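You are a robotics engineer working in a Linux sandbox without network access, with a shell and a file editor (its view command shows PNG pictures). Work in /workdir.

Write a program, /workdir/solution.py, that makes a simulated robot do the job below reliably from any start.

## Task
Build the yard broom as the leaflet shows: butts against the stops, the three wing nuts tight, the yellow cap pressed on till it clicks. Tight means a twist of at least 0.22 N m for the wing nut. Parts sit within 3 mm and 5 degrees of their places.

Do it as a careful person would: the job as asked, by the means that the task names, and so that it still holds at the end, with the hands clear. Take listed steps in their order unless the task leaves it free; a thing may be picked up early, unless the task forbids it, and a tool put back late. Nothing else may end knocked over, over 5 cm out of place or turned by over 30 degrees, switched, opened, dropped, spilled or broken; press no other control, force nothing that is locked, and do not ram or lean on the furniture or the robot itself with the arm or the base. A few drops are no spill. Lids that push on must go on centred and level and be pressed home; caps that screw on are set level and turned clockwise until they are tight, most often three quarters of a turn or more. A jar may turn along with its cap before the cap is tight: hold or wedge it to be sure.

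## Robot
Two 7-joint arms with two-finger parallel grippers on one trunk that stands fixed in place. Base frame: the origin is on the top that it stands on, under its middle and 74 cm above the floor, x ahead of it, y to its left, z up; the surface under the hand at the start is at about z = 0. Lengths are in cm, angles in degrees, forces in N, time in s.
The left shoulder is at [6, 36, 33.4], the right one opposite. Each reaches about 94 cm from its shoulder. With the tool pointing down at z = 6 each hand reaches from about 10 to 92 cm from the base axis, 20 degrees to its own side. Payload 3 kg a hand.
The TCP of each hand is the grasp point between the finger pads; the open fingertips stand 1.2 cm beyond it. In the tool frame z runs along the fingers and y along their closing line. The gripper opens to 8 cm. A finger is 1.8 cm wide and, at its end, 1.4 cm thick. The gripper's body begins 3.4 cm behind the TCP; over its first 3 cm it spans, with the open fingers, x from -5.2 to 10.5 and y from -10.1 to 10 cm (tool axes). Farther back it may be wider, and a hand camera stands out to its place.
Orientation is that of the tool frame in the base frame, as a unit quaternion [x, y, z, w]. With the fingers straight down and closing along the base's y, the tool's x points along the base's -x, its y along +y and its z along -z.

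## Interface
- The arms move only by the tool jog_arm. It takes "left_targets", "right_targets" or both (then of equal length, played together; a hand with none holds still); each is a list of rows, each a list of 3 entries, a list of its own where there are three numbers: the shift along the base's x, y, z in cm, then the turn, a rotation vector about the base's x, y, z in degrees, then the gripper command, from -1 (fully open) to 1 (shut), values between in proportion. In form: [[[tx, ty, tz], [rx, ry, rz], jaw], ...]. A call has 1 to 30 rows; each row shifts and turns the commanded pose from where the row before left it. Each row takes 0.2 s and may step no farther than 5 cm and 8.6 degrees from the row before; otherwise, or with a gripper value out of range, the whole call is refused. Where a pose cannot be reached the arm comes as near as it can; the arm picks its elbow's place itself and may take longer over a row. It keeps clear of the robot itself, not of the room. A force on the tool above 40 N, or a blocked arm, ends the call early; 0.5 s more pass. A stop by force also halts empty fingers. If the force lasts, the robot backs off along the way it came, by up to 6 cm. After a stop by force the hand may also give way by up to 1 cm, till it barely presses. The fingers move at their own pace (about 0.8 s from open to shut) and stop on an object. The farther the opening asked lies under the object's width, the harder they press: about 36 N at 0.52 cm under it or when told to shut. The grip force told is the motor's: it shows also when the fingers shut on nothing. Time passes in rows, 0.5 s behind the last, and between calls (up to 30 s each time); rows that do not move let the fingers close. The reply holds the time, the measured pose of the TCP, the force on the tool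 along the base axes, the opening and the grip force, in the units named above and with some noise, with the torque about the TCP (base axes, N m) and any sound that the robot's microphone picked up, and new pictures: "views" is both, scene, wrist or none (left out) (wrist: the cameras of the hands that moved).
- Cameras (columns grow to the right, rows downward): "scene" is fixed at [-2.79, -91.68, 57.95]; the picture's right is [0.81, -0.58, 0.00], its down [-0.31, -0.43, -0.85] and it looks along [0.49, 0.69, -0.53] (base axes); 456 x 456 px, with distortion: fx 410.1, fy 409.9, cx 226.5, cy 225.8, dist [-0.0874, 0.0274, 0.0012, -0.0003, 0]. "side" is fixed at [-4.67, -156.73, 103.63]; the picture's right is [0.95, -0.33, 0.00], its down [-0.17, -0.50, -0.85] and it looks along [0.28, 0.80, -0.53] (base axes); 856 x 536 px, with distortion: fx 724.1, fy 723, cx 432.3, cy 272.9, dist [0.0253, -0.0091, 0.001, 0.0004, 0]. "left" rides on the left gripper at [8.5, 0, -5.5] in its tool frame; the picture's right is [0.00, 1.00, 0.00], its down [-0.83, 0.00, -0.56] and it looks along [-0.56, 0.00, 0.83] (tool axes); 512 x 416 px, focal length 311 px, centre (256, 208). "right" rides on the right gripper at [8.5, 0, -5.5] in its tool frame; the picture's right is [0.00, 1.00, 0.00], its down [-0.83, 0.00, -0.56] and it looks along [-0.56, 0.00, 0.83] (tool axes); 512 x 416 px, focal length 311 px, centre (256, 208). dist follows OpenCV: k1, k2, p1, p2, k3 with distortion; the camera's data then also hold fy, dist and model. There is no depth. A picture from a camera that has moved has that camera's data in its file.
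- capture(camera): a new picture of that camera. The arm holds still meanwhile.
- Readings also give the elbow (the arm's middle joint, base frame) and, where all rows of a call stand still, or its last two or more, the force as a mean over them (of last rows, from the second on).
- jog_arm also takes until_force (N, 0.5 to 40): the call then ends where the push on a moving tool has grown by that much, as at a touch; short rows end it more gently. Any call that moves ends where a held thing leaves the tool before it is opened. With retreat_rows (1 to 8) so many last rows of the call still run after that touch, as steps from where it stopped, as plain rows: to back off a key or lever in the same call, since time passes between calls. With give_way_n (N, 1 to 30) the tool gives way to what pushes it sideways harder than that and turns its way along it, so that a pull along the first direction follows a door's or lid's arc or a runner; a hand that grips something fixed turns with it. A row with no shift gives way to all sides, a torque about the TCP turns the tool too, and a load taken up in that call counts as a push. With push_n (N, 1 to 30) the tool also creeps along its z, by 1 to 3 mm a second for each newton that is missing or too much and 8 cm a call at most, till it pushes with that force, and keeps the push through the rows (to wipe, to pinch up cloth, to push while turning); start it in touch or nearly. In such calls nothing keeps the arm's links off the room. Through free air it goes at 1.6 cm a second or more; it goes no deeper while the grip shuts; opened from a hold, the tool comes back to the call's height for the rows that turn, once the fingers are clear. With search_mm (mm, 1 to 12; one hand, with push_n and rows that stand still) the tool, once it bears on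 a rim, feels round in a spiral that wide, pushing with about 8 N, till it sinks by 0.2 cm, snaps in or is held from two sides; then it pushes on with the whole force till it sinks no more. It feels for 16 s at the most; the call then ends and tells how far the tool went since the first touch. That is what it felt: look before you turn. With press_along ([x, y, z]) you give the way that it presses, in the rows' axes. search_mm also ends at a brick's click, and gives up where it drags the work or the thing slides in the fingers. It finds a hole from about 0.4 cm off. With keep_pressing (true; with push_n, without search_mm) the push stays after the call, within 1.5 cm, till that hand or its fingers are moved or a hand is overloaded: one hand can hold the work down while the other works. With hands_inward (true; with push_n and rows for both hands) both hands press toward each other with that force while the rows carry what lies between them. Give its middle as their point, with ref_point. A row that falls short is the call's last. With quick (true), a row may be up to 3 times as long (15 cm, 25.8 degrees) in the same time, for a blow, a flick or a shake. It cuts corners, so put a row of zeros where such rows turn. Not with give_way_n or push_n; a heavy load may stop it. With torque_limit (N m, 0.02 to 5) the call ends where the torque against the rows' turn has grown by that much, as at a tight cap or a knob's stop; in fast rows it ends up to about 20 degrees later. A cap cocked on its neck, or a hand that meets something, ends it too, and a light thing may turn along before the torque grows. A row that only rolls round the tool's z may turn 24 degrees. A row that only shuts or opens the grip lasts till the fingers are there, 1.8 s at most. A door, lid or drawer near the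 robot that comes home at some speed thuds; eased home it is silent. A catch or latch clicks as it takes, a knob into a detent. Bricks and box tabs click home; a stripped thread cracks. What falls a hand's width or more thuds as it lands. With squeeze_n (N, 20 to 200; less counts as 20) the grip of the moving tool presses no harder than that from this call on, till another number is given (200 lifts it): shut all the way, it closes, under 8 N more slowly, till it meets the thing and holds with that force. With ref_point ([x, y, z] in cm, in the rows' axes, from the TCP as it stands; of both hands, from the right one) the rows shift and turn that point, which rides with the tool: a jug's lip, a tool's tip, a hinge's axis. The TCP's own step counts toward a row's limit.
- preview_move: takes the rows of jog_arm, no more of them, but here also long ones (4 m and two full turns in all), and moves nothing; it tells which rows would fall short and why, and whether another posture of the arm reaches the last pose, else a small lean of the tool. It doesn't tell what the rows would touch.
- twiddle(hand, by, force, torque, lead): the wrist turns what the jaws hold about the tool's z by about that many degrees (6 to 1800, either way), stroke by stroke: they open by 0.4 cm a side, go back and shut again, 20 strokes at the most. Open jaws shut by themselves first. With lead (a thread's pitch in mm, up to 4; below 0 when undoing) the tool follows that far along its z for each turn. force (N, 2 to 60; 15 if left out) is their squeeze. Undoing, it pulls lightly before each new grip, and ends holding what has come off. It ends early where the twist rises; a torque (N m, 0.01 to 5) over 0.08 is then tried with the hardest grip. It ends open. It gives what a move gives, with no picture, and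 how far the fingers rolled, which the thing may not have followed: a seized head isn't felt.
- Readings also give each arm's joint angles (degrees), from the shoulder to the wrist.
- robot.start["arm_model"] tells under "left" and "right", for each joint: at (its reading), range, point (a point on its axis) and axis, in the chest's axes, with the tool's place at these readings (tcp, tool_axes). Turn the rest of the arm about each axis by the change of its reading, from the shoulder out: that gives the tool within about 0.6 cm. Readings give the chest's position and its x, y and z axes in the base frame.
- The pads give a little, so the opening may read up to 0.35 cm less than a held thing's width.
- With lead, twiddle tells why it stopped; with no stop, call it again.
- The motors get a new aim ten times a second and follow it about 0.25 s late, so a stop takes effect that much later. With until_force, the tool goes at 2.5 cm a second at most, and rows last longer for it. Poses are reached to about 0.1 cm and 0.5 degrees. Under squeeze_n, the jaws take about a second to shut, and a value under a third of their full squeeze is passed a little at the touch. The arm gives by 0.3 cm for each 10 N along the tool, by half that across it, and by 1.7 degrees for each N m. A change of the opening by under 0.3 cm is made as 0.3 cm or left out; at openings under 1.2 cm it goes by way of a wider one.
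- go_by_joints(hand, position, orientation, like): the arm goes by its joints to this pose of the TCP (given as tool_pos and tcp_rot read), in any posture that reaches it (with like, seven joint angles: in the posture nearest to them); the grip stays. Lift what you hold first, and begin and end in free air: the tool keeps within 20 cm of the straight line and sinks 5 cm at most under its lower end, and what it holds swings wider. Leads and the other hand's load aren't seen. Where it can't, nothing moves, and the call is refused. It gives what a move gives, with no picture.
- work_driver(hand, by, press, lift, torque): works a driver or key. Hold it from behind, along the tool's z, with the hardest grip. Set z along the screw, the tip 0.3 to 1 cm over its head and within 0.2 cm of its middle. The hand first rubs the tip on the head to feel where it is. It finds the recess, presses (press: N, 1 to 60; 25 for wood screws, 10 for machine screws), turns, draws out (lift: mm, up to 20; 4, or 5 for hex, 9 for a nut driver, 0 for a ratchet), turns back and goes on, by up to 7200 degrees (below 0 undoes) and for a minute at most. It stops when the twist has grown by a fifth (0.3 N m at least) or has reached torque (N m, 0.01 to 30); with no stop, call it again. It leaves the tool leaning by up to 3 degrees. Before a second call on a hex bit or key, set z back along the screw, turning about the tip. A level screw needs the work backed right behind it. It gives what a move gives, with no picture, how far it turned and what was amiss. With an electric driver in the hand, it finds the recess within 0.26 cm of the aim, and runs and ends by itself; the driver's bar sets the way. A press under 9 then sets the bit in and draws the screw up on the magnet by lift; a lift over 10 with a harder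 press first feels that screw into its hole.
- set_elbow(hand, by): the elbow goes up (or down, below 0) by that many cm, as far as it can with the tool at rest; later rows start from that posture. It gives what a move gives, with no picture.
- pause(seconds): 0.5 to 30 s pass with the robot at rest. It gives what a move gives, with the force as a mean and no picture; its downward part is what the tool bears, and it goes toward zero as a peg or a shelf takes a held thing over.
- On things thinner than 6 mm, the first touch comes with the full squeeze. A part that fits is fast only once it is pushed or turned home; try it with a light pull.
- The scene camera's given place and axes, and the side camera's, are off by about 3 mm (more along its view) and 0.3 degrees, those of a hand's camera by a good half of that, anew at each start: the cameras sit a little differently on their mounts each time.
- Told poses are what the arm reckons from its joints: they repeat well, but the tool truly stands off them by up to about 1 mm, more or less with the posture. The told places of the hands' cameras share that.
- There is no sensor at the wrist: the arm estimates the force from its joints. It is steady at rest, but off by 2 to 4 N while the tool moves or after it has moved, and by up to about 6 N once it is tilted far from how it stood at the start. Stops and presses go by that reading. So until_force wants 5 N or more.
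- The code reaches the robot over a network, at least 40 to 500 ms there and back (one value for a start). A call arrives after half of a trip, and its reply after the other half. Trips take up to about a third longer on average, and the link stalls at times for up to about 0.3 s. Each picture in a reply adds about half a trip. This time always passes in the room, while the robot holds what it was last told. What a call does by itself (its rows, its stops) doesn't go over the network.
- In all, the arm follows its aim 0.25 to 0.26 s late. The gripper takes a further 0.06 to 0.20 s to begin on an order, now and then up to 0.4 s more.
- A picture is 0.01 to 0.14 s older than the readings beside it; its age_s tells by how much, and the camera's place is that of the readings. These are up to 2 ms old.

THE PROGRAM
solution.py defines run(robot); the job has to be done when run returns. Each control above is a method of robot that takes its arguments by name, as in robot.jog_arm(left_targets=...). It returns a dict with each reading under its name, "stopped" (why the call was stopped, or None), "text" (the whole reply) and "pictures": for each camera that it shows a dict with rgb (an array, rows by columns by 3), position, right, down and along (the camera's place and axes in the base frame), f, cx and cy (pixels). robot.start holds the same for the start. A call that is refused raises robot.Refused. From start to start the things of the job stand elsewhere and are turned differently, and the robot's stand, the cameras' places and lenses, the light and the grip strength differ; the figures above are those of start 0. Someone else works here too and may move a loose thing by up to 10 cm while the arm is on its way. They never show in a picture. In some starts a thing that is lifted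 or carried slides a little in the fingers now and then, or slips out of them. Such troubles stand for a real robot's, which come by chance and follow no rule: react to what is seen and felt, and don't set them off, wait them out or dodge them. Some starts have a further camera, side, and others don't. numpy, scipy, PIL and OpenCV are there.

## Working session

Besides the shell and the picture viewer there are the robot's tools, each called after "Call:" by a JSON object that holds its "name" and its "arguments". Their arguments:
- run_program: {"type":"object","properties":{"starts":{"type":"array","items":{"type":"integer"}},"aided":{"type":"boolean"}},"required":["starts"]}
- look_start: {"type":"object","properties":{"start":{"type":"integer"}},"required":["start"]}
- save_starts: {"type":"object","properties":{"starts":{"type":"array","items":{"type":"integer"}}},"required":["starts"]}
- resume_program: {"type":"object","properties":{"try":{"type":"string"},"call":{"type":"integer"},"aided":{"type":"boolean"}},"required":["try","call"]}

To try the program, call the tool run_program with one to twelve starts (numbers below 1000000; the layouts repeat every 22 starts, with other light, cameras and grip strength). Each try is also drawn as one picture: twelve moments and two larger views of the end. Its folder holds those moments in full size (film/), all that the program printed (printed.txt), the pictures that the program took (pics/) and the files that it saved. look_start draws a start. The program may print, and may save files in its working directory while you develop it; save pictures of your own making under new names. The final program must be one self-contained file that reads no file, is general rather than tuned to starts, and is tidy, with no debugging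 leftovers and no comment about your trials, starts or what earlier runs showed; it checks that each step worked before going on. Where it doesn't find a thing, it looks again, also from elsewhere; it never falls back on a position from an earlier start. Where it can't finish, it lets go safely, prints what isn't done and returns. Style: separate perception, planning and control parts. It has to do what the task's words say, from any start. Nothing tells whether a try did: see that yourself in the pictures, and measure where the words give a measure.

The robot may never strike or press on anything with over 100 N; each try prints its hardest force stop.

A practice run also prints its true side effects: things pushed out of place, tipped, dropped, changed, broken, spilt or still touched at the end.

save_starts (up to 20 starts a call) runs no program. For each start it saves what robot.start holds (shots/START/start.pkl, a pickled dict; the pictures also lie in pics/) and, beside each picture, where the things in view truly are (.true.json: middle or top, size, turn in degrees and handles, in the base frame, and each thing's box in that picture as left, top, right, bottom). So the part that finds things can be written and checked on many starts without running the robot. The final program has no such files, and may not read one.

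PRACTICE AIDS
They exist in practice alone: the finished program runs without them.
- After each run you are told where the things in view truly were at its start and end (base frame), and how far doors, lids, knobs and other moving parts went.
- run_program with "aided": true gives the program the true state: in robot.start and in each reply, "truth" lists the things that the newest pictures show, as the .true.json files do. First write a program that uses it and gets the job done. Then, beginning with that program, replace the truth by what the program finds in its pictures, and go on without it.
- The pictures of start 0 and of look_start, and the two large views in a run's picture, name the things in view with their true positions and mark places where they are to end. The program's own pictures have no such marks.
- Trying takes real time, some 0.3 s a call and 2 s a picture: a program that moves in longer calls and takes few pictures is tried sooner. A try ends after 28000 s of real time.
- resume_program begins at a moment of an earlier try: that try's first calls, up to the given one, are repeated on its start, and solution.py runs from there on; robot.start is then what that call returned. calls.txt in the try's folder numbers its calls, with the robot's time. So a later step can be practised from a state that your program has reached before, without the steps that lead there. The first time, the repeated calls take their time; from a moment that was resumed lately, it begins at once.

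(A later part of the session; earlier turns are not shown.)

```bash
cd /workdir && cat src/p30*.py
```

```text
TABLE = np.array([(-6.0, -85.0), (84.0, 100.0)])
# How far a fit may stray, in shift and turn, by what the thing lies on.
ON_TABLE, RAISED, FALLEN = (1, 1, 0.02, 0, 0, 4), (1, 1, 0.2, 0.7, 0.7, 4), (1, 1, 0.5, 3, 3, 4)
FINE = (4, 3, 2, 1.5)
BUNDLE_REST = Pose(BUTT_RADIUS * EZ, turn(-1.0 * EY))


class TopView:
    """Pictures laid together as if seen from straight above, true at the height z."""

    def __init__(self, views, z, step=0.4):
        corners = np.vstack([view.on_level([(0, 0), (511, 0), (0, 415), (511, 415)], 0.0) for view in views])
        low, high = np.clip([corners[:, :2].min(0), corners[:, :2].max(0)], *TABLE)
        xs, ys = (np.arange(a, b + 2 * step, step) for a, b in zip(low, high))
        self.views, self.step = views, step
        self.points = np.stack(np.meshgrid(xs, ys, [z]), -1)[:, :, 0]
        self.pixels = [view.project(self.points) for view in views]
        self.shown = np.array([view.shows(pixels) for view, pixels in zip(views, self.pixels)])

    def mean(self, image_of):
        """Per cell, the mean over the views that show it; zero where none does."""
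        values = [view.sample(np.float32(image_of(view)), pixels) for view, pixels in zip(self.views, self.pixels)]
        return np.float32((values * self.shown).sum(0) / np.maximum(self.shown.sum(0), 1))

    def evidence(self, colour):
        return self.mean(lambda view: 2.0 * view.mask(colour) - 1)

    def peaks(self, scores, least, apart, most=16):
        """The cells with the highest scores, best first, none closer to another than apart."""
        scores, found = scores.copy(), []
        while scores.max() > least and len(found) < most:
            cell = np.unravel_index(np.argmax(scores), scores.shape)
            found.append(cell)
            scores[np.linalg.norm(self.points - self.points[cell], axis=-1) < apart] = -1
        return found

    def matches(self, stencil, yaws, least, apart):
        """Poses where a stencil fits. It lists (colour, polygon of that colour, polygon of its surround)."""
        size = int(max(np.linalg.norm(outer, axis=1).max() for _, _, outer in stencil) / self.step) + 1
        maps = [self.evidence(colour) for colour, _, _ in stencil]
        best, best_yaw = np.full((2, *maps[0].shape), -1.0)
        for yaw in yaws:
            scores, to_cells = 0, turn(yaw * EZ)[:2, :2].T / self.step
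            for evidence, (_, *polygons) in zip(maps, stencil):
                inner, outer = (cv2.fillPoly(np.zeros((2 * size + 1, 2 * size + 1), np.float32),
                                             [np.int32(16 * (corners @ to_cells + size))], 1.0, shift=4)
                                for corners in polygons)
                ring = outer * (1 - inner)
                kernel = (inner / inner.sum() - ring / ring.sum()) / (2 * len(stencil))
                scores = scores + cv2.filter2D(evidence, -1, kernel, borderType=cv2.BORDER_CONSTANT)
            best_yaw[scores > best] = yaw
            best = np.maximum(best, scores)
        return [Pose(self.points[cell], turn(best_yaw[cell] * EZ)) for cell in self.peaks(best, least, apart)]


def good(fits, share):
    """The poses of the fits that meet this share of their edges, best first."""
    return [fit.pose for fit in sorted(fits, key=lambda fit: -fit.share) if fit.share > share]


def half_turned(pose, length=0.0):
    """The pose end for end, of a thing that reaches this far along its x."""
    return pose @ Pose.flat(length, 0, 0, 180)


def is_upright(pose, axis):
    return pose.R[2, axis] > 0.7


def standing(point, yaw=0.0):
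    """The pose of a grip or cap that stands on its mouth."""
    return Pose(point, turn(yaw * EZ) @ turn(-90 * EY))


def lying_nut(spot, yaw, dip=0.0, roll=0.0):
    """The pose of a nut on its side, with the top of its boss over this spot of the floor and its thread along yaw."""
    axes = turn(yaw * EZ) @ turn((90 + dip) * EY) @ turn((90 + roll) * EZ)
    return Pose(spot + BOSS_RADIUS * np.cos(np.radians(dip)) * EZ, axes) @ Pose(-BOSS_HEIGHT * EZ)


def nut_rest(pose, floor=0.0):
    """How a nut comes to rest from this pose: on its base, on the side of its boss, or on boss and wings."""
    if is_upright(pose, 2):
        return Pose.flat(*pose.p[:2], floor, pose.yaw)
    return lying_nut((*pose(BOSS_HEIGHT * EZ)[:2], floor), heading(pose.R[:, 2]), NUT_DIP * (pose.R[2, 2] < -0.25))


def fit_fallen(shape, guess, views, middle):
    """The best fit, with its height and tilt left free, of a thing that may lie on top of others."""
    centre = guess(middle)
    toward = views[-1].eye.p - centre
    lifts = np.outer((0.0, 1.0, 2.0, 3.2), toward / toward[2])
    return max((fit_pose(shape, guess.shifted(lift), views, FALLEN, (12, 8, 5, 3, 2, 1.5), Pose(centre + lift, guess.R))
                for lift in lifts), key=lambda fit: fit.share)


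def fit_lying(shape, guess, views, middle=(0, 0, 0), slack=ON_TABLE):
    """The fit of a thing that lies flat or else, where that fits far better, on top of other things."""
    flat = fit_pose(shape, guess, views, slack)
    if flat.share > 0.65 or len(views) > 3:
        return flat
    return max(flat, fit_fallen(shape, guess, views, middle), key=lambda fit: fit.share + 0.12 * (fit is flat))


def within(corners, points):
    """Which of these points lie in a convex polygon whose corners run anticlockwise."""
    sides, offsets = np.roll(corners, -1, axis=0) - corners, np.asarray(points)[..., None, :2] - corners
    return np.all(sides[:, 0] * offsets[..., 1] > sides[:, 1] * offsets[..., 0], axis=-1)


def share_of(colour, points, views):
    """The share of these points that the views show in this colour."""
    votes = np.concatenate([view.sample(view.mask(colour), view.project(points))[view.shows(view.project(points))]
                            for view in views])
    return float(votes.mean()) if len(votes) else 0.0


def has_ribs(pose, views):
    """Tell a shell from a cover by how much the picture varies where the ribs are."""
    spots = pose([(x, side * y, 1.2) for x in np.arange(-6.6, -1, 0.4) for y in np.arange(6.6, 9, 0.1)
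                  for side in (1, -1)])
    slopes = [0.0]
    for view in views:
        pixels = view.project(spots)
        slope = np.linalg.norm(view.sample(gradient(view, "light", 1.0), pixels), axis=-1)
        slopes.extend((slope / (view.sample(view.cue("light"), pixels) + 1))[view.shows(pixels)])
    return np.median(slopes) > 0.021


def find_plates(views, ribbed):
    stencil = [("blue", OUTLINE * 0.97, OUTLINE * (1.3, 1.2))]
    fits = [fit_lying(shell_shape if ribbed else cover_shape, guess.shifted(-SHELL_FLOOR * EZ), views)
            for guess in TopView(views, SHELL_FLOOR).matches(stencil, range(0, 360, 6), 0.5, 14)]
    return [pose for pose in good(fits, 0.3) if has_ribs(pose, views) == ribbed]


def find_shells(views):
    return find_plates(views, True)


def find_covers(views):
    return find_plates(views, False)


def find_trays(views):
    """The tray shows as the strip of light wood beside the bar."""
    stencil = [("warm", rectangle(3.0, 13.3), rectangle(4.8, 15.0))]
    fits = [best_fit(tray_shape, [pose @ Pose((1.6, 0, -TRAY_TOP)) for pose in (strip, half_turned(strip))],
                     views, ON_TABLE)
            for strip in TopView(views, TRAY_TOP).matches(stencil, range(0, 180, 4), 0.45, 10)[:5]]
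    wood = np.array([(x, y, TRAY_TOP) for x in (-4.3, -0.5, 0.5) for y in range(-12, 13)])
    return [pose for pose in good(fits, 0.4)
            if share_of("warm", pose(wood), views) - share_of("brown", pose(wood), views) > 0.45][:1]


def find_bars(views):
    """The bar shows as a strip that lacks the colour of the tray, or is lighter than the table."""
    fits = []
    for colour, z in (("plain", BAR_ON_TRAY[2]), ("pale", BAR_THICK), ("pale", BAR_ON_TRAY[2])):
        stencil = [(colour, rectangle(1.1, 11.6), rectangle(2.6, 13.0))]
        fits += [fit_lying(bar_shape, guess, views, slack=(1, 1, 0.3, 0, 0, 4))
                 for guess in TopView(views, z).matches(stencil, range(0, 180, 3), 0.35, 8)[:4]]
    return good(fits, 0.65)[:1]


def on_its_tie(fit, views):
    """A fit of a bundle slid along to where the tie shows, for the sticks look alike all along."""
    xs = np.arange(-1.0, 22.0, 0.1)
    ridge, green = fit.pose([[(x, y, 0.9) for y in (-0.4, 0, 0.4)] for x in xs]), 0
    for view in views:
        green = green + view.sample(np.float32(view.mask("green")), view.project(ridge)).mean(1) * view.shows(view.project(ridge[:, 1]))
    green = ndimage.uniform_filter1d(green, 17)
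    if green.max() < 0.3:
        hidden = not any(view.shows(view.project(fit.pose([(x, 0, 1.0) for x in TIE]))).all() for view in views)
        return fit._replace(share=fit.share * hidden)
    off = xs[np.argmax(green)] - np.mean(TIE)
    return fit if abs(off) < 0.6 else fit._replace(pose=fit.pose @ Pose(off * EX))


def find_bundles(views):
    tie = np.mean(TIE)
    body = np.array([(0, -0.8), (11, -0.8), (35, -1.3), (35, 1.3), (11, 0.8), (0, 0.8)]) - (tie, 0)
    stencil = [("green", rectangle(0.7, 0.8), rectangle(2.0, 1.0)),
               ("warm", body, rectangle(19.0, 2.0, (BUNDLE_LENGTH / 2 - tie, 0)))]
    rest = Pose((-tie, 0, -1.4)) @ BUNDLE_REST
    return good([on_its_tie(fit_lying(bundle_shape, guess @ rest, views, tie * EX, (1, 0.5, 0.02, 0, 0, 2)), views)
                 for guess in TopView(views, 1.4).matches(stencil, range(0, 360, 3), 0.4, 1.8)], 0.35)


def find_handles(views):
    stencil = [("brown", rectangle(16.3, 0.9), rectangle(18.0, 2.6))]
    guesses = [guess @ Pose(-HANDLE_LENGTH / 2 * EX)
               for guess in TopView(views, HANDLE_RADIUS).matches(stencil, range(0, 180, 3), 0.4, 18)[:2]]
    guesses += [half_turned(guess, HANDLE_LENGTH) for guess in guesses]
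    fits = [fit_lying(handle_shape, guess, views, HANDLE_LENGTH / 2 * EX) for guess in guesses]
    return good([fit._replace(share=0.75 * fit.share + 0.25 * fit.ends) for fit in fits], 0.48)[:1]


def on_its_hole(handle, view):
    """A handle's pose slid along to where its hole shows, and how far it lies rolled; on its side, if the hole does not show."""
    disc, ring = (arc((HANDLE_HOLE, 0, HANDLE_FLAT), radius, 12, "").points for radius in (0.2, 0.5))
    slides, rolls = np.arange(-1.5, 1.51, 0.05), np.arange(-62, 63, 2)
    points = np.array([np.vstack([disc, ring]) @ turn(roll * EX).T for roll in rolls]) + slides[:, None, None, None] * EX
    shades = np.log(view.sample(view.cue("light"), view.project(handle(points))) + 6)
    contrasts = np.sort(shades[..., 12:])[..., :4].mean(-1) - shades[..., :12].mean(-1)
    if contrasts.max() < 0.35:
        return handle, 90.0
    slide, roll = ndimage.center_of_mass(np.maximum(contrasts - 0.8 * contrasts.max(), 0))
    return handle @ Pose((slides[0] + 0.05 * slide) * EX), rolls[0] + 2.0 * roll


def grip_contrast(pose, views):
    """How much darker a grip at this pose is than what lies beside it, as a logarithm."""
    contrasts = []
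    for view in views:
        side = eye_axes(pose.p, pose.R[:, 0], view.eye.p)[1]
        pixels = view.project(pose(np.outer(np.arange(1, 11), EX)) + np.outer((-0.8, 0, 0.8, -2.1, 2.1), side)[:, None])
        shades = np.log(view.sample(view.cue("light"), pixels) + 6)[:, view.shows(pixels).all(0)]
        contrasts.extend(shades[3:].mean(0) - np.median(shades[:3], axis=0))
    return np.median(contrasts) if contrasts else 0.0


def find_grips(views):
    """A standing grip is dark at every height over one spot; a lying one is a dark strip."""
    layers, fits = [TopView(views, z) for z in (GRIP_RADIUS, 4.0, 6.5, 9.5)], []
    for colour in ("black", "dusky"):
        top, dark = layers[0], sum(layer.evidence(colour) for layer in layers) / len(layers)
        guesses = [standing(top.points[cell] * (1, 1, 0))
                   for cell in top.peaks(cv2.blur(dark, (5, 5)) - cv2.blur(dark, (17, 17)), 0.4, 3.0, 10)]
        guesses += [guess @ Pose(-GRIP_LENGTH / 2 * EX) for guess in
                    top.matches([(colour, rectangle(5.3, 1.2), rectangle(7.0, 3.0))], range(0, 180, 4), 0.45, 6)[:6]]
        for guess in guesses:
            guess, = search_pose(grip_shape, [guess], views, level_shifts(1.2, 0.2), 2.0)
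            fits.append(fit_pose(grip_shape, guess, views, (0.02, 1, 1, 0, 0, 0)) if is_upright(guess, 0)
                        else fit_lying(grip_shape, guess, views, GRIP_LENGTH / 2 * EX))
    return good([fit._replace(share=0.55 * fit.share + 0.25 * fit.ends + 0.3 * min(grip_contrast(fit.pose, views), 0.7))
                 for fit in fits], 0.6)[:1]


def cap_overlap(pose, views):
    """How well a cap's body is filled with yellow, less the yellow that even its loop leaves out."""
    body = np.vstack([arc(x * EX, CAP_RADIUS, 16, "", e1=EY, e2=EZ).points for x in (0, CAP_BODY)])
    loop = np.vstack([arc(3.3 * EX, 1.0, 12, "", e2=across).points for across in (EY, EZ)])
    scores = []
    for view in views:
        if view.shows(view.project(pose(body))).all():
            inside, allowed, near = (view.outline(pose(points)) for points in (body, loop, body * 3 - (2.3, 0, 0)))
            yellow = view.mask("yellow")
            scores.append(((yellow & inside).sum() - (yellow & near & ~(inside | allowed)).sum()) / inside.sum())
    return np.mean(scores) if scores else 0.0


def find_caps(views):
    top, fits = TopView(views, CAP_RADIUS, 0.25), []
    for cell in top.peaks(cv2.blur(top.evidence("yellow"), (9, 9)), 0.3, 5.0, 4):
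        middle = top.points[cell]
        tries = [fit_pose(cap_shape, standing(middle * (1, 1, 0)), views, (0.02, 0.5, 0.5, 0, 0, 0))]
        tries += [fit_pose(cap_shape, Pose(middle, turn(yaw * EZ)) @ Pose(-1.4 * EX), views, (0.5, 0.5, 0.02, 0, 0, 15))
                  for yaw in range(0, 360, 30)]
        fits.append(max(tries, key=lambda fit: fit.share + 3 * cap_overlap(fit.pose, views)))
    return good(fits, 0.5)[:1]


def specks(view):
    """How much a picture varies both ways, round each pixel that has no colour."""
    shade = cv2.GaussianBlur(np.log(view.cue("light") + 15), (0, 0), 1.0)
    across, down = cv2.Scharr(shade, -1, 1, 0) / 32, cv2.Scharr(shade, -1, 0, 1) / 32
    coloured = view.mask("blue") | view.mask("green") | view.mask("yellow")
    grey = cv2.erode(view.clear & ~coloured, np.ones((5, 5))) * cv2.dilate(view.mask("plain"), np.ones((3, 3)))
    spread = 0.8 * view.focal / view.eye.p[2]
    a, b, c = (cv2.GaussianBlur(product * grey, (0, 0), spread) for product in (across ** 2, across * down, down ** 2))
    return np.sqrt(np.maximum((a + c) / 2 - np.hypot((a - c) / 2, b), 0) * spread / 6)


def find_specks(views, vacant):
    """Spots where small metal parts may lie, the likeliest first; vacant tells which points count."""
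    top = TopView(views, 1.0, 0.3)
    scores = top.mean(specks)
    likely = scores > 0.012
    scores[likely] *= vacant(top.points[likely])
    scores *= scores >= cv2.dilate(scores, np.ones((7, 7)))
    return [top.points[cell] for cell in top.peaks(scores, 0.012, 2.5, 8)]


def find_blots(views, cover):
    """Spots where something that is not blue lies on the cover, which is at this pose."""
    top = TopView(views, cover.p[2] + COVER_THICK + 0.3, 0.2)
    scores = cv2.blur(np.float32((top.evidence("blue") < 0) & within(OUTLINE * 0.98, cover.inv()(top.points))), (7, 7))
    return [top.points[cell] for cell in top.peaks(scores, 0.45, 2.0, 6)]


def likeness(shape, fit, core, views):
    """A fit of a metal part, its share weighed by how well the edges' directions agree and its core is grey."""
    agreement = np.mean([edge_scores(shape, fit.pose, view, [(0, 0, 0)], 1.5)[0] for view in views])
    return fit._replace(share=(fit.share + agreement) / 2 * share_of("plain", fit.pose(core), views))


def fit_nut(spot, floor, views):
    """The best fit of a nut that stands or lies near this spot, on a floor of this height."""
    spot, yaws, aslant = (*spot[:2], floor), range(0, 360, 15), (0.2, 0.05, 0.2, 2, 6, 8)
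    rests = [([Pose.flat(*spot, yaw) for yaw in range(0, 180, 6)], (0.2, 0.2, 0.02, 0, 0, 6)),
             ([lying_nut(spot, yaw, 0, roll) for yaw in yaws for roll in (-16, 0, 16)], aslant),
             ([lying_nut(spot, yaw, NUT_DIP) for yaw in yaws], (0.2, 0.1, 0.2, 1, 6, 3))]
    core = [(side * x, y, z) for side in (1, -1) for x, y, z in
            ((0.35, 0.35, 0.85), (0.35, -0.35, 0.85), (0.9, 0, 0.8), (1.1, 0, 1.1), (1.3, 0, 1.4), (1.3, 0, 1.7))]
    fits = [likeness(nut_shape, fit_pose(nut_shape, guess, views, slack, FINE), core, views) for poses, slack in rests
            for guess in search_pose(nut_shape, poses, views, level_shifts(1.4, 0.1), keep=4)]
    best = max(fits, key=lambda fit: fit.share - 0.06 * (fit.pose.R[2, 2] < -0.25))
    return best._replace(pose=nut_rest(best.pose, floor))


def fit_washer(spot, floor, views):
    """The best fit of a washer near this spot: on a floor of this height, on a rest of the tray, or leaning."""
    flat = [Pose((*spot[:2], z)) for z in (floor + WASHER_THICK, max(floor + WASHER_THICK, WASHERS_ON_TRAY[0][2]))]
    tilted = [Pose((*spot[:2], floor + 0.15 + np.sin(np.radians(tilt))), turn(yaw * EZ) @ turn(tilt * EY))
              for tilt in (22, 40) for yaw in range(0, 360, 30)]
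    core, best = arc((0, 0, 0), 0.75, 12, "").points, Fit(flat[0], 0.0, 0.0)
    for poses, slack in ((flat, (0.3, 0.3, 0.02, 0, 0, 0)), (tilted, (0.3, 0.3, 0.1, 6, 6, 0))):
        for guess in search_pose(washer_shape, poses, views, level_shifts(1.4, 0.1), keep=2) if best.share < 0.62 else ():
            fit = likeness(washer_shape, fit_pose(washer_shape, guess, views, slack, FINE), core, views)
            best = max(best, fit, key=lambda fit: fit.share)
    return best


def fit_from_above(shape, point, view):
    """The best fit of a small round shape near this point."""
    guesses = search_pose(shape, [Pose(point)], [view], level_shifts(0.8, 0.05), 2.0)
    return best_fit(shape, guesses, [view], (0.2, 0.2, 0.3, 0, 0, 0), reaches=FINE)


def wood_along(pose, xs, z, view):
    """Whether a ridge at the height z, in the axes of this pose, shows as wood at these x: from -0.5 to 0.5."""
    pixels = view.project(pose([[(x, y, z) for y in (-0.3, 0, 0.3)] for x in xs]))
    return np.mean((view.sample(np.float32(view.mask("warm")), pixels) - 0.5) * view.shows(pixels), axis=1)


def butt_gap(pose, view):
    """How far a bundle lies from this pose against the stop; None if it does not show in that groove."""
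    if not view.shows(view.project(pose([(x, y, 0) for x in (-1, 6) for y in (-1.3, 1.3)]))).all():
        return None
    xs = np.arange(-2.0, 5.0, 0.05)
    butt = xs[np.argmin(np.cumsum(wood_along(pose, xs, 0.8, view)))]
    fit = fit_pose(bundle_shape, pose @ Pose(butt * EX), [view], (0.2, 0.3, 0.05, 0, 0.2, 1), (6, 4, 3, 2, 1.5))
    gap, aside, _ = pose.inv()(fit.pose.p)
    return gap if fit.share > 0.3 and abs(aside) < 0.4 and -0.3 < gap < 4.0 else None


def fit_spigot(handle, views):
    """The best fit of the handle, which can have swung about its stud, to views of its end."""
    guess, = search_pose(spigot_shape, [handle], views, level_shifts(1.5, 0.05) @ handle.R.T * (1, 1, 0), 2.0)
    end = fit_pose(spigot_shape, guess, views, (0.3, 0.3, 0.15, 0, 0, 0), (9, 6, 4, 3, 2, 1.5))
    tip, along = end.pose(HANDLE_LENGTH * EX), unit(end.pose(HANDLE_LENGTH * EX) - handle.p)
    return end._replace(pose=Pose(tip, swing(handle.R[:, 0], along) @ handle.R) @ Pose(-HANDLE_LENGTH * EX))


def handle_swing(head, view):
    """The angle by which the handle has swung about its stud in a head at this pose."""
    pivot = head @ Pose(STUDS[2] + (SHELL_FLOOR + HANDLE_FLAT) * EZ)
    poses = [pivot @ Pose.flat(0, 0, 0, yaw) @ Pose(-HANDLE_HOLE * EX) for yaw in np.arange(-4, 4.1, 0.25)]
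    guess, = search_pose(shaft_shape, poses, [view], np.zeros((1, 3)))
    fit = fit_pose(shaft_shape, guess, [view], (0, 0.05, 0.3, 0, 0, 2), FINE, Pose(pivot.p, guess.R))
    if fit.share < 0.4:
        raise Trouble("the handle does not show in the head")
    return wrap(fit.pose.yaw - head.yaw)


def fit_cap(handle, view):
    """The best fit of a cap that has been started on the handle."""
    seat = handle @ Pose((HANDLE_LENGTH - 1.0) * EX)
    guess, = search_pose(cap_shape, [seat], [view], level_shifts(1.8, 0.1), 2.0)
    return fit_pose(cap_shape, guess, [view], (0.3, 0.3, 0.1, 0, 0, 1))


def grip_gap(handle, view):
    """How far the grip is from home, by the wood that it leaves bare on either side."""
    xs, gaps = np.arange(HANDLE_STEP - 3.0, HANDLE_LENGTH - 0.1, 0.05), np.arange(-1.0, 14.0, 0.05)
    covered = np.abs(xs - HANDLE_STEP - GRIP_LENGTH / 2 - gaps[:, None]) < GRIP_LENGTH / 2
    misfits = covered @ wood_along(handle, xs, SPIGOT_RADIUS + 0.2, view)
    return gaps[misfits < misfits.min() + 0.6].mean()


def wing_yaw(point, view):
    """The heading of the wings of a nut that stands at this point."""
    guesses = search_pose(nut_shape, [Pose(point, turn(yaw * EZ)) for yaw in range(0, 180, 4)], [view],
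                          level_shifts(0.1, 0.1), keep=3)
    return best_fit(nut_shape, guesses, [view], (0.1, 0.1, 0.1, 0, 0, 4), reaches=FINE).pose.yaw


def find_leaflets(views):
    """The leaflet stands beyond the parts: first the line of its foot, then its place along that."""
    top = TopView(views, 0.0)
    feet = top.matches([("pale", rectangle(1.0, 15.0, (1.0, 0)), rectangle(2.0, 15.0))], range(-20, 21, 2), 0.25, 12)
    fits = []
    for foot in [foot for foot in feet if foot.p[0] > 45][:3]:
        foot = fit_pose(leaflet_shape, foot, views, (1, 0, 0, 0, 0, 3)).pose
        foot, = search_pose(leaflet_shape, [foot], views, np.outer(np.arange(-25, 25, 0.2), foot.R[:, 1]), 2.0)
        fits.append(fit_pose(leaflet_shape, foot, views, ON_TABLE))
    return good(fits, 0.35)[:1]


def find_wall(views, beyond):
    """The y at which the table ends on the left: where the pictures grow lighter all along x."""
    top = TopView(views, 0.0)
    rise = top.mean(lambda view: np.roll(view.cue("light"), -4, 1) / (np.roll(view.cue("light"), 4, 1) + 1) - 1)
    xs, ys = top.points[0, :, 0], top.points[:, 0, 1]
    rise = np.abs(np.median(rise[:, (xs > 25) & (xs < 75)], axis=1)) * (ys > beyond)
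    return ys[np.argmax(rise)] - 1.5 if rise.max() > 0.08 else beyond + 6.0
```

```bash
cd /workdir && cat src/p50*.py && cat dev/ck.py dev/tl.py dev/show.py dev/lg.sh tmp/why.py && cat dev/full.py dev/hooks.py | head -90
```

```text
# ======================================================================================
# Control
# ======================================================================================

class Hand:
    """One arm with its gripper and its camera. It keeps the last readings and knows its load."""

    def __init__(self, robot, arm):
        self.robot, self.arm, self.side = robot, arm, arm.side
        self.camera = Camera()
        self.bias = np.zeros(3)
        self.opening = 8.0
        self.load = self.held = self.seen = self.grasp = self.source = None
        self.clicked = False
        self.read(robot.start)

    def read(self, reply):
        mine = {key[len(self.side) + 1:]: value for key, value in reply.items() if key.startswith(self.side)}
        self.tool = Pose(mine["tool_pos"] + self.bias, Rotation.from_quat(mine["tcp_rot"]).as_matrix())
        self.width, self.force, self.moment = mine["width"], np.array(mine["wrist_force"]), np.array(mine["moment"])
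        self.stopped, self.reply = reply["stopped"], reply
        self.clicked |= any(sound in str(reply.get("heard")) for sound in ("click", "snap"))
        if self.load:
            self.load.pose = self.tool @ self.held

    @property
    def stance(self):
        return self.arm.stance(self.tool)

    def path(self, stances, step=4.5, angle=8.0):
        """The stances, a row apart, that lead from where the tool is through these."""
        path = [self.stance]
        for stance in stances:
            path.extend(between(path[-1], stance, step, angle))
        return path[1:]

    def rows(self, stances, step=4.9, angle=8.5):
        poses = [stance_pose(stance) for stance in [self.stance, *self.path(stances, step, angle)]]
        return [self.row(b.p - a.p, turn_vector(b.R @ a.R.T)) for a, b in zip(poses, poses[1:])]

    def row(self, shift=(0, 0, 0), spin=(0, 0, 0)):
        return [[float(x) for x in shift], [float(x) for x in spin], float(np.clip(1 - self.opening / 4, -1, 1))]

    def jog(self, rows, **options):
        self.read(self.robot.jog_arm(**{self.side + "_targets": rows}, **options))
        if self.load and "left the tool" in str(self.stopped):
            raise Trouble(f"the {self.load.kind.name} slipped out of the fingers")

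    def reaches(self, stances):
        """Ask the robot whether the arm gets through these stances."""
        reply = self.robot.preview_move(**{self.side + "_targets": self.rows(stances, 40.0, 40.0)[:30]})
        return not reply.get(self.side + " hand would fall short")

    def square(self):
        """The elbow drifts sideways as the arm moves about; bring it back while the tool stays."""
        joints, elbow = self.reply[self.side + "_joint angles"], self.reply[self.side + "_elbow"]
        if abs(joints[2]) > (3 if elbow[1] > self.arm.wall - 19 else 22) and self.tool.p[2] > 7.0:
            with contextlib.suppress(self.robot.Refused):
                self.read(self.robot.go_by_joints(
                    hand=self.side, position=self.reply[self.side + "_tool_pos"],
                    orientation=self.reply[self.side + "_tcp_rot"],
                    like=[float(angle) for angle in self.arm.squared(self.stance, joints)]))

    def move(self, *stances, step=4.5):
        """Go a short way through free air."""
        self.jog(self.rows(stances, step)[:30])
        if self.stopped or np.linalg.norm(stances[-1][:3] - self.tool.p) > 1.0:
            raise Trouble(f"the {self.side} arm was held up: {self.stopped or 'out of reach'}")

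    def follow(self, route, step):
        """Go a long way; beside a wall in short legs, so that the elbow cannot drift into it."""
        path, size = self.path(route, step), 3 if self.arm.cramped else 26
        for first in range(0, len(path), size):
            self.square()
            self.move(*path[first:first + size], step=4.9)
        self.square()

    def settle(self, stance, within=0.12, points=((0, 0, 0),)):
        """Bring these points of the tool right over their places at a stance.

        The joints stick in small steps, so the tool is lifted a little and comes down anew till it is there.
        """
        goal = stance_pose(stance)
        for attempt in range(16):
            if np.linalg.norm((goal(points) - self.tool(points)) * (1, 1, 0.3), axis=1).max() < within + 0.003 * attempt:
                return
            self.jog([self.row(goal.p - self.tool.p + 0.8 * EZ, turn_vector(goal.R @ self.tool.R.T)), self.row()]
                     + [self.row(-drop * EZ) for drop in (0.4, 0.25, 0.15)])

    def push(self, shift, force, step):
        """Shift the tool slowly, and at last more slowly, till it pushes with this force; tell whether it came to that."""
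        length = np.linalg.norm(shift)
        slow = min(length, 0.6)
        counts = (int(np.clip(np.ceil((length - slow) / step), 0, 24)), int(np.clip(np.ceil(slow / min(step, 0.15)), 1, 6)))
        self.jog([self.row(unit(shift) * part / count) for part, count in zip((length - slow, slow), counts)
                  for _ in range(count)], until_force=force)
        return bool(self.stopped)

    def feel(self, shift, force=6.0, step=0.3):
        """Shift the tool till something is met; tell whether it was. The force reading wavers, so a touch must repeat."""
        goal, met = self.tool.p + shift, np.inf
        for _ in range(4):
            left = (goal - self.tool.p) @ unit(shift)
            if not self.push(left * unit(shift), force, step if met == np.inf else 0.15):
                return False
            left = (goal - self.tool.p) @ unit(shift)
            if left < 0.15 or met - left < 0.15:
                break
            met = left
        return True

    def sink(self, height, force=6.0, step=0.3):
        return self.feel((height - self.tool.p[2]) * EZ, force, step)

    def stroke(self, step, **options):
        """Turn the upright tool clockwise about itself, as far as the wrist goes with ease; tell whether it was stopped."""
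        angle = min(self.arm.mid_yaw(self.tool.p) - 90 - self.stance[3], -step)
        count = min(int(np.ceil(-angle / step - 0.1)), 30)
        self.jog([self.row(spin=angle / count * EZ)] * count, **options)
        return bool(self.stopped)

    def open(self, opening):
        self.opening, self.load = opening, None
        self.jog([self.row()])

    def shut(self):
        self.opening = 0.0
        self.jog([self.row()])

    def hold(self, thing, held):
        self.load, self.held = thing, held
        thing.pose = self.tool @ held

    def placing(self, pose):
        """The stance that puts the load at this pose."""
        return self.arm.stance(pose @ self.held.inv())

    def grips(self, width):
        return -0.55 < self.width - width < 0.35

    def withdraw(self):
        """Straight up from among the things, then back along the tool as far as the arm goes."""
        up = raised(self.stance, LIFT)
        self.jog(self.rows([up, backed(up, HOVER - LIFT)], 2.5))
        if self.stopped:
            raise Trouble(f"the {self.side} arm was held up: {self.stopped}")

    def picture(self):
        self.jog([self.row()], views="wrist")
        return self.reply["pictures"][self.side]

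    def look(self):
        """Take a picture, and from now on count the tool's place as that picture does."""
        view = View(self.picture(), self.camera, self.width)
        self.bias += view.tool.p - self.tool.p
        self.read(self.reply)
        return view
"""Load a checkpoint offline."""
import sys; sys.path.insert(0,'/workdir/dev')
from tl import *
import prog
prog.log=lambda *a:None; prog.fp=f
KINDS={k.name:k for k in vars(prog).values() if isinstance(k,Kind)}
KINDS['spare']=Kind('spare',NUT.solids)
def ck(run,name):
    class U(pickle.Unpickler):
        def persistent_load(s,pid): return KINDS[pid[1]] if pid[0]=='kind' else None if pid[0]=='robot' else getattr(prog,pid[1])
        def find_class(s,m,n):
            return getattr(prog,n) if hasattr(prog,n) and not m.startswith(('numpy','scipy','builtins','collections')) else super().find_class(m,n)
    return U(open(sorted(glob.glob(f'/workdir/runs/{run}*'))[0]+f'/ck_{name}.pkl','rb')).load()
import sys; sys.path.insert(0,'/workdir/dev')
from prog import *
import prog, pickle, glob, time
from vis import L, mont
np.set_printoptions(precision=3,suppress=True,linewidth=200)
def draw(view,items,sc=1,box=None,gain=1.0):
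    im=np.clip(view.rgb*gain,0,255).astype(np.uint8)
    im[view.clear==0]//=2
    if sc!=1: im=cv2.resize(im,None,fx=sc,fy=sc,interpolation=cv2.INTER_CUBIC)
    for k,(shape,pose) in enumerate(items):
        pts=gather(shape(pose.inv()(view.eye.p)))[0]
        for u,v in view.project(pose(pts)):
            if abs(u)<3000 and abs(v)<3000:
                if sc>1: cv2.circle(im,(int((u+.5)*sc),int((v+.5)*sc)),1,[(255,0,0),(0,255,0),(255,0,255)][k%3],-1)
                elif 0<=u<511 and 0<=v<415: im[int(v+.5),int(u+.5)]=[(255,0,0),(0,255,0),(255,0,255)][k%3]
    if box is not None:
        b=[max(int(x*sc),0) for x in box]; im=im[b[1]:b[3],b[0]:b[2]]
    return im
def around(view,p,r): 
    u,v=view.project(p); u=np.clip(u,r,512-r); v=np.clip(v,r,416-r); return (u-r,v-r,u+r,v+r)
def survey_views(run):
    Ps=[L(run,f'sv{k}') for k in range(8)]; cams={h:Camera() for h in('left','right')}
    for h in cams: calibrate(cams[h],[P for P in Ps if P['hand']==h],8.0)
    return [View(P,cams[P['hand']],8.0) for P in Ps]
RUNS=[f'005_start{s}' for s in (1,2,3,6,7,10,12,16)]
f=lambda p:f'({p.p[0]:.2f},{p.p[1]:.2f},{p.p[2]:.2f} y{p.yaw:.1f} t{np.degrees(np.arcsin(p.R[2,0])):.1f},{np.degrees(np.arcsin(np.clip(p.R[2,1],-1,1))):.1f})'
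_c={}
def closeup(name,run='004_start0'):
    P=L(run,name); h=P['hand']
    if (run,h) not in _c:
        c=Camera(); calibrate(c,[pickle.load(open(f'/workdir/shots/{run.split("start")[1]}/start.pkl','rb'))['pictures'][h]],8.0); _c[run,h]=c
    return View(P,_c[run,h],P['width'])
def V(run,n):
    run=sorted(glob.glob(f'/workdir/runs/{run}*'))[0]; P=pickle.load(open(f'{run}/v{n:04d}.pkl','rb'))
    c=Camera(); c.offset=Pose(*P['offset']); c.gains=P['gains']; v=View(P,c,P['width']); v.truth=P.get('truth'); return v
def raw(v,gain=1.0): return np.clip(v.rgb*gain,0,255).astype(np.uint8)
import sys; sys.path.insert(0,'/workdir/dev')
from tl import *
ims=[]
for n in sys.argv[2:]:
    im=raw(V(sys.argv[1],int(n))).copy(); cv2.putText(im,n,(5,20),0,0.7,(255,255,0),2); ims.append(im)
mont(ims,min(len(ims),3 if len(ims)!=4 else 2))
#!/bin/bash
# lg.sh RUN START FROM TO [width]
sed -n "$3,$4p" /workdir/runs/$1*_start$2/log.txt | grep -v '^    \|\^\^\|~~\|^  File\|^Traceback\|^<run_path' | sed "s/{'views': 'wrist'}/V/; s/{'hand'.*//; s/{'until_force': \([0-9.]*\)}/U\1/; s/  */ /g; s/; another posture of the arm reaches the last pose/;AP/; s/the arm would meet/meet/" | sed "s/ {'hardest.*//; s/ {'stops so far.*//" | cut -c1-${5:-150}
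import sys; sys.path.insert(0,'/workdir/dev')
from ck import *
from collections import Counter
def why(s,arm,tool,opening,o,peek=0.0):
    stance, hand = arm.stance(tool), gripper_balls(round(opening, 1))
    body, above = moved(tool, hand), [backed(stance, HOVER), backed(stance, HOVER, peek)]
    way = np.array([stance, raised(stance, LIFT), *above]); r=[]
    if lowest(body)<=-0.05: r.append('low')
    if arm.ease(way)<=0: r.append('ease%.1f'%arm.ease(way))
    r+=['hit:'+t.kind.name for t in o.near(body,0.1)][:2]
    if any(other is arm and np.all(np.abs(stance - failed) < (2, 2, 10, 12, 5, 5)) for other, failed in s.refused): r.append('refused')
    g=o.arm_gaps(arm,way)
    if g.any(): r.append('arm:'+o.things[int(np.argmin(g))].kind.name)
    if not arm.passes(way,s.barriers[arm],s.caution): r.append('barrier')
    r+=['up:'+t.kind.name for up in above for t in o.near(moved(stance_pose(up),hand),0.9)][:1]
    return ' '.join(r) or 'OK'
def report(run,kind,name='fail'):
    j=ck(run,name); s=j.shop; s.caution=DARING
    print('site',f(s.site),'planned',f(s.planned),'team',s.team()[0].side)
    print('; '.join(t.kind.name+f(t.pose)+('LOST' if t.lost else '') for t in s.parts+s.fixtures[4:] if not t.seat))
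    for t in s.loose(kind):
        o=s.obstacles(t); print(t.kind.name,f(t.pose),'pinned',o.pin(t.body))
        for a in s.arms: print('  ',a.side,dict(Counter(why(s,a,t.pose@g.tool,g.opening,o) for g in kind.grasps(t.pose))))
    return j
if __name__=='__main__':
    report(sys.argv[1],KINDS[sys.argv[2]])
_run = run
MOST_TROUBLES = 6
def run(robot):
    job, t0 = Job(Spy(robot)), time.time()
    guarded(job, until=lambda: time.time() - t0 > 60 * 150)
    try: job.stand_down()
    except Exception: traceback.print_exc(file=_log); print('STAND DOWN FAILED')
    if job.undone(): print(job.undone())
    log('END', job.undone(), 'cpu', round(time.process_time()), 'wall min', round((time.time() - t0) / 60))


# ---------------- dev hooks (not in the final program) ----------------
import sys, pickle, time, os, traceback
np.set_printoptions(precision=2, suppress=True, linewidth=220)
_log = open('log.txt', 'w', buffering=1)
_out, _t0 = sys.stdout, time.time()
def log(*a): print(*a, file=_log)
def fp(p): return f'({p.p[0]:.2f},{p.p[1]:.2f},{p.p[2]:.2f} y{p.yaw:.1f} t{np.degrees(np.arcsin(np.clip(p.R[2,0],-1,1))):.1f},{np.degrees(np.arcsin(np.clip(p.R[2,1],-1,1))):.1f})'
def swivel(r, h):
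    sh = np.array([6, 36 if h == 'left' else -36, 33.4]); z = Rotation.from_quat(r[h + '_tcp_rot']).as_matrix()[:, 2]
    hub = np.array(r[h + '_tool_pos']) - 20.7 * z - sh
    return float(np.cross(EZ, unit(hub * (1, 1, 0))) @ (np.array(r[h + '_elbow']) - sh))
class Spy:
    def __init__(s, robot, n0=0): s.r = robot; s.n = n0; s.start = robot.start; s.Refused = robot.Refused
    def __getattr__(s, name):
        f = getattr(s.r, name)
        def call(**kw):
            r = f(**kw); s.n += 1; s.last = r
            hs = [h for h in ('left', 'right') if h + '_targets' in kw or kw.get('hand') == h]
            opts = {k: v for k, v in kw.items() if not k.endswith('_targets')}
            if name == 'preview_move':
                short = [r.get(h + ' hand would fall short') for h in hs]
                if any(short): log(f'  #{s.n} preview', hs, str(short)[:160])
                return r
            t = ''
            for h in hs:
                q = Rotation.from_matrix(Rotation.from_quat(r[h + '_tcp_rot']).as_matrix() * (-1, 1, -1)).as_euler('ZYX', degrees=True) * (1, -1, 1)
                t += f" {h[0].upper()}{len(kw.get(h + '_targets', []))} {np.array(r[h + '_tool_pos'])} {np.round(q, 1)} F{np.array(r[h + '_wrist_force'])} Mz{r[h + '_moment'][2]} w{r[h + '_width']} e{swivel(r, h):.0f}"
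            extra = {k: v for k, v in r.items() if not k.startswith(('left', 'right', 'chest')) and k not in ('text', 'clock', 'pictures', 'stopped', 'truth')}
            log(f"  #{s.n} {r['clock']:.1f}{'' if name == 'jog_arm' else ' ' + name}{t}", opts or '', r['stopped'] or '', extra or '')
            return r
        return call
_views = []
_look = Hand.look
def _spy_look(self):
    v = _look(self); v.n = self.robot.n
    P = dict(self.reply['pictures'][self.side]); P['rgb'] = np.asarray(P['rgb'], np.uint8)
    P.update(hand=self.side, width=self.width, offset=(self.camera.offset.p, self.camera.offset.R), gains=self.camera.gains, truth=self.reply.get('truth'))
    if SAVE_VIEWS: pickle.dump(P, open(f'v{v.n:04d}.pkl', 'wb'))
    return v
SAVE_VIEWS = True
Hand.look = _spy_look
KINDS = {k.name: k for k in list(globals().values()) if isinstance(k, Kind)}
class _P(pickle.Pickler):
    def persistent_id(s, o):
        if isinstance(o, Kind): return ('kind', o.name)
        if isinstance(o, Spy): return ('robot',)
        if isinstance(o, type) and o.__name__ in globals() and globals()[o.__name__] is o and o.__module__ == Pose.__module__: return ('class', o.__name__)
def save_state(job, name):
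    rep = {h: h.reply for h in job.hands}
    for h in job.hands: h.reply = None
    _P(open(f'ck_{name}.pkl', 'wb')).dump(job)
    for h in job.hands: h.reply = rep[h]
    log(f'== checkpoint {name} at call {job.hands[0].robot.n}')
    open('ck.txt', 'a').write(f'{name} {job.hands[0].robot.n}\n')
def load_state(robot, run, name):
    n = [int(l.split()[1]) for l in open(f'/workdir/runs/{run}/ck.txt') if l.split()[0] == name][-1]
    spy = Spy(robot, n)
    class U(pickle.Unpickler):
        def persistent_load(s, pid): return KINDS[pid[1]] if pid[0] == 'kind' else spy if pid[0] == 'robot' else globals()[pid[1]]
    job = U(open(f'/workdir/runs/{run}/ck_{name}.pkl', 'rb')).load()
    for h in job.hands: h.read(robot.start)
    return job
_survey = Handler.survey
def _spy_survey(self, tour):
    pics = []; _pic = Hand.picture
    def pic(h):
        P = _pic(h); Q = dict(P); Q['rgb'] = np.asarray(Q['rgb'], np.uint8); Q.update(hand=h.side, width=h.width); pics.append(Q); return P
    Hand.picture = pic
    try: return _survey(self, tour)
    finally:
        Hand.picture = _pic
        k0 = len([f for f in os.listdir('.') if f.startswith('sv')])
        for k, Q in enumerate(pics): pickle.dump(Q, open(f'sv{k0 + k}.pkl', 'wb'))
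Handler.survey = _spy_survey
def dump_shop(w, name='shop.pkl'):
    pickle.dump(([(t.kind.name, t.pose.p, t.pose.R) for t in w.parts], [(t.kind.name, t.pose.p, t.pose.R) for t in w.fixtures]), open(name, 'wb'))
def checkpoint(job):
    save_state(job, f'p{job.progress():g}'); log('cpu', round(time.process_time()), 'wall', round((time.time() - _t0) / 60))
def guarded(job, **kw):
```

```bash
cd /workdir && sed -n 1,135p src/p20*.py
```

```text
# ======================================================================================
# Perception
# ======================================================================================

CAMERA_MOUNT = Pose((8.5, 0, -5.5), turn(-34.2 * EY) @ turn(90 * EZ))

Fit = namedtuple("Fit", "pose share ends")


class Camera:
    """What is known of one hand camera: how it sits off its told place, and its colour cast."""

    def __init__(self):
        self.offset = Pose()
        self.gains = np.ones(3, np.float32)


class View:
    """One picture of a hand camera, with the poses of the camera and of its tool."""

    def __init__(self, picture, camera, opening):
        u, _, vt = np.linalg.svd(np.column_stack([picture[k] for k in ("right", "down", "along")]))
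        told = Pose(picture["position"], u @ vt)
        self.tool = told @ CAMERA_MOUNT.inv()
        self.eye = told @ camera.offset
        self.rgb = np.asarray(picture["rgb"], np.float32) * camera.gains
        self.focal = picture["f"]
        self.centre = np.array([picture["cx"], picture["cy"]]) - 0.5
        self.opening = opening
        self.clear = np.ones(self.rgb.shape[:2], np.uint8)
        self._cues = {}
        self._hide_fingers()

    def _hide_fingers(self):
        rings = [(1.0, 0.95, -0.06, 1.5), (-0.65, 1.0, -0.06, 1.6), (-0.65, 1.0, 0.7, 1.6), (-4.0, 1.3, 0.2, 3.0)]
        for side in (1, -1):
            for pair in (rings[:2], rings[2:]):
                self.hide(self.tool([(sx * half, side * (self.opening / 2 + y), z)
                                     for z, half, *ys in pair for y in ys for sx in (1, -1)]))

    def outline(self, corners):
        """The pixels that the convex body with these corners covers."""
        hull = cv2.convexHull(np.clip(self.project(corners) * 8, -30000, 30000).astype(np.int32))
        return cv2.fillConvexPoly(np.zeros_like(self.clear), hull, 1, shift=3)

    def hide(self, corners):
        """Leave out of account whatever lies behind the body with these corners."""
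        self.clear &= 1 - cv2.dilate(self.outline(corners), np.ones((5, 5)))

    def project(self, points):
        local = (np.asarray(points, float) - self.eye.p) @ self.eye.R
        return local[..., :2] / np.maximum(local[..., 2:], 0.05) * self.focal + self.centre

    def on_level(self, pixels, z):
        """Where the rays of these pixels meet the height z."""
        flat = (np.asarray(pixels, float) - self.centre) / self.focal
        rays = np.concatenate([flat, np.ones_like(flat[..., :1])], -1) @ self.eye.R.T
        return self.eye.p + rays * (z - self.eye.p[2]) / np.minimum(rays[..., 2:], -1e-3)

    def sample(self, image, pixels, mode=cv2.INTER_LINEAR):
        shape = pixels.shape[:-1]
        flat = np.clip(pixels, -1e4, 1e4).astype(np.float32).reshape(-1, 2)
        grid = np.concatenate([flat, np.zeros((-len(flat) % 1024, 2), np.float32)]).reshape(-1, 1024, 2)
        values = cv2.remap(image, grid, None, mode, borderMode=cv2.BORDER_REPLICATE)
        return values.reshape(-1, *image.shape[2:])[:len(flat)].reshape(*shape, *image.shape[2:])

    def shows(self, pixels, border=3):
        far = np.array(self.clear.shape[::-1]) - 1 - border
        inside = np.all((pixels >= border) & (pixels <= far), axis=-1)
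        return inside & (self.sample(self.clear, pixels, cv2.INTER_NEAREST) > 0)

    def cue(self, name):
        """The picture as one number a pixel (three for "any") that marks a kind of surface."""
        if name not in self._cues:
            red, green, blue = np.moveaxis(self.rgb, -1, 0)
            self._cues[name] = np.ascontiguousarray({
                "any": lambda: self.rgb * 0.58,
                "light": lambda: self.rgb.mean(-1),
                "dark": lambda: -self.rgb.mean(-1),
                "blue": lambda: blue - red,
                "warm": lambda: 90 * np.log((red + 20) / (blue + 20)),
                "green": lambda: 1.5 * green - red - 0.5 * blue,
                "yellow": lambda: (red + green) / 2 - blue,
            }[name](), np.float32)
        return self._cues[name]

    def mask(self, colour):
        """The pixels that have the colour of a kind of thing."""
        if "mask " + colour not in self._cues:
            red, green, blue = np.moveaxis(np.log(cv2.GaussianBlur(self.rgb, (0, 0), 0.8) + 6), -1, 0)
            self._cues["mask " + colour] = (self.clear & {
                "blue": lambda: blue - red > 0.5,
                "green": lambda: (green - red > 0.15) & (green - blue > 0.3),
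                "yellow": lambda: (green - blue > 0.72) & (red - green < 0.33) & (red - green > -0.1),
                "warm": lambda: (red - blue > 0.17) & (red - green > 0.02),
                "brown": lambda: (red - blue > 0.42) & (red - green > 0.23),
                "plain": lambda: red - blue < 0.17,
                "pale": lambda: (np.abs(red - blue) < 0.17) & (green > np.median(green) + 0.2),
                "dusky": lambda: (np.abs(red - blue + 0.15) < 0.4) & (green < np.percentile(green, 70) - 0.45),
                "black": lambda: (np.abs(red - blue) < 0.5) & (green < np.percentile(green, 70) - 0.75),
            }[colour]()).astype(np.uint8)
        return self._cues["mask " + colour]


def gather(edges):
    """One array each for the points, the tangents and the cues of a list of edges."""
    return (np.vstack([e.points for e in edges]), np.vstack([e.tangents for e in edges]),
            np.concatenate([[e.cue] * len(e.points) for e in edges]))


def image_normals(view, points, tangents):
    """The pixels of edge points, and the unit normals there that point to the cue's side."""
    pixels = view.project(points)
    along = unit(view.project(points + 0.01 * tangents) - pixels)
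    return pixels, along[..., ::-1] * (1, -1)


def edge_offsets(view, pixels, normals, cue, reach):
    """How far along its normal each point's edge lies in the picture, and how strong it is."""
    steps = np.arange(-reach - 2.0, reach + 2.01, 0.5)
    spots = (pixels[:, None, None] + steps[:, None, None] * normals[:, None, None]
             + np.array([-1.0, 0, 1])[:, None] * (normals[:, ::-1] * (1, -1))[:, None, None])
    profile = view.sample(view.cue(cue), spots, cv2.INTER_CUBIC).mean(2)
    slope = 2 * ndimage.gaussian_filter1d(profile, 1.5, axis=1, order=1)
    if slope.ndim == 3:
        slope = np.linalg.norm(slope, axis=-1)
    before, here, after = slope[:, :-2], slope[:, 1:-1], slope[:, 2:]
    peaks = np.where((here >= before) & (here > after), here, 0) * np.exp(-0.7 * (steps[1:-1] / reach) ** 2)
    row, best = np.arange(len(pixels)), np.argmax(peaks, 1)
    before, here, after = before[row, best], here[row, best], after[row, best]
    fine = 0.25 * (before - after) / np.minimum(before - 2 * here + after, -1e-6)
    return steps[best + 1] + np.clip(fine, -0.5, 0.5), np.where(peaks[row, best] > 0, here, 0)
```

```bash
cd /workdir && cp -r src src_044 && for s in 66 81 82 83 85 91 84; do echo -n "$s: "; grep "^ASKEW\|^tight after" runs/044_start$s/log.txt | awk '{ if ($1=="ASKEW") printf "%.2f ", $2; else printf "T " }'; echo; done; grep -n -A22 "^ASKEW" runs/044_start66/log.txt | grep -v "preview" | sed -n '1,400p' | grep "ASKEW\|until_force': 15" | cut -c1-170; cat dev/ed.py; sed -n 88,110p dev/hooks.py
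```

```text
66: 0.71 0.49 T T T T T T 0.70 0.66 0.62 0.57 
81: -1.25 -0.55 0.18 T T T T T T T T T 0.33 
82: -1.46 -0.70 -0.60 0.05 T T T T T T 
83: -0.98 -0.51 -0.08 T T T T T T 0.56 0.58 0.37 
85: -0.07 T T T T T T 0.18 
91: -0.63 0.07 T T T T T T 
84: 
1317:ASKEW 0.713714059064813
1339-  #1062 1793.8 R2 [ 51.78 -26.08   2.1 ] [126.    0.1  -0.4] F[ 0.9  1.4 -1.1] Mz-0.14 w1.86 e-4 {'until_force': 15}  
1357:ASKEW 0.49048078585420285
1714:ASKEW 0.6978870122317176
1757:ASKEW 0.6600670505781352
1800:ASKEW 0.6155133310962526
1843:ASKEW 0.5716255726404142
def sub(path, old, new):
    path='/workdir/src/'+[f for f in __import__('os').listdir('/workdir/src') if f.startswith(path)][0]
    s=open(path).read()
    assert s.count(old)==1, (path, s.count(old), old[:60])
    open(path,'w').write(s.replace(old,new))
def cut(path, a, b, new):
    path='/workdir/src/'+[f for f in __import__('os').listdir('/workdir/src') if f.startswith(path)][0]
    s=open(path).read()
    assert s.count(a)==1, (path, s.count(a), a)
    i=s.index(a); j=s.index(b,i+1) if b else len(s)
    open(path,'w').write(s[:i]+new+s[j:])
```

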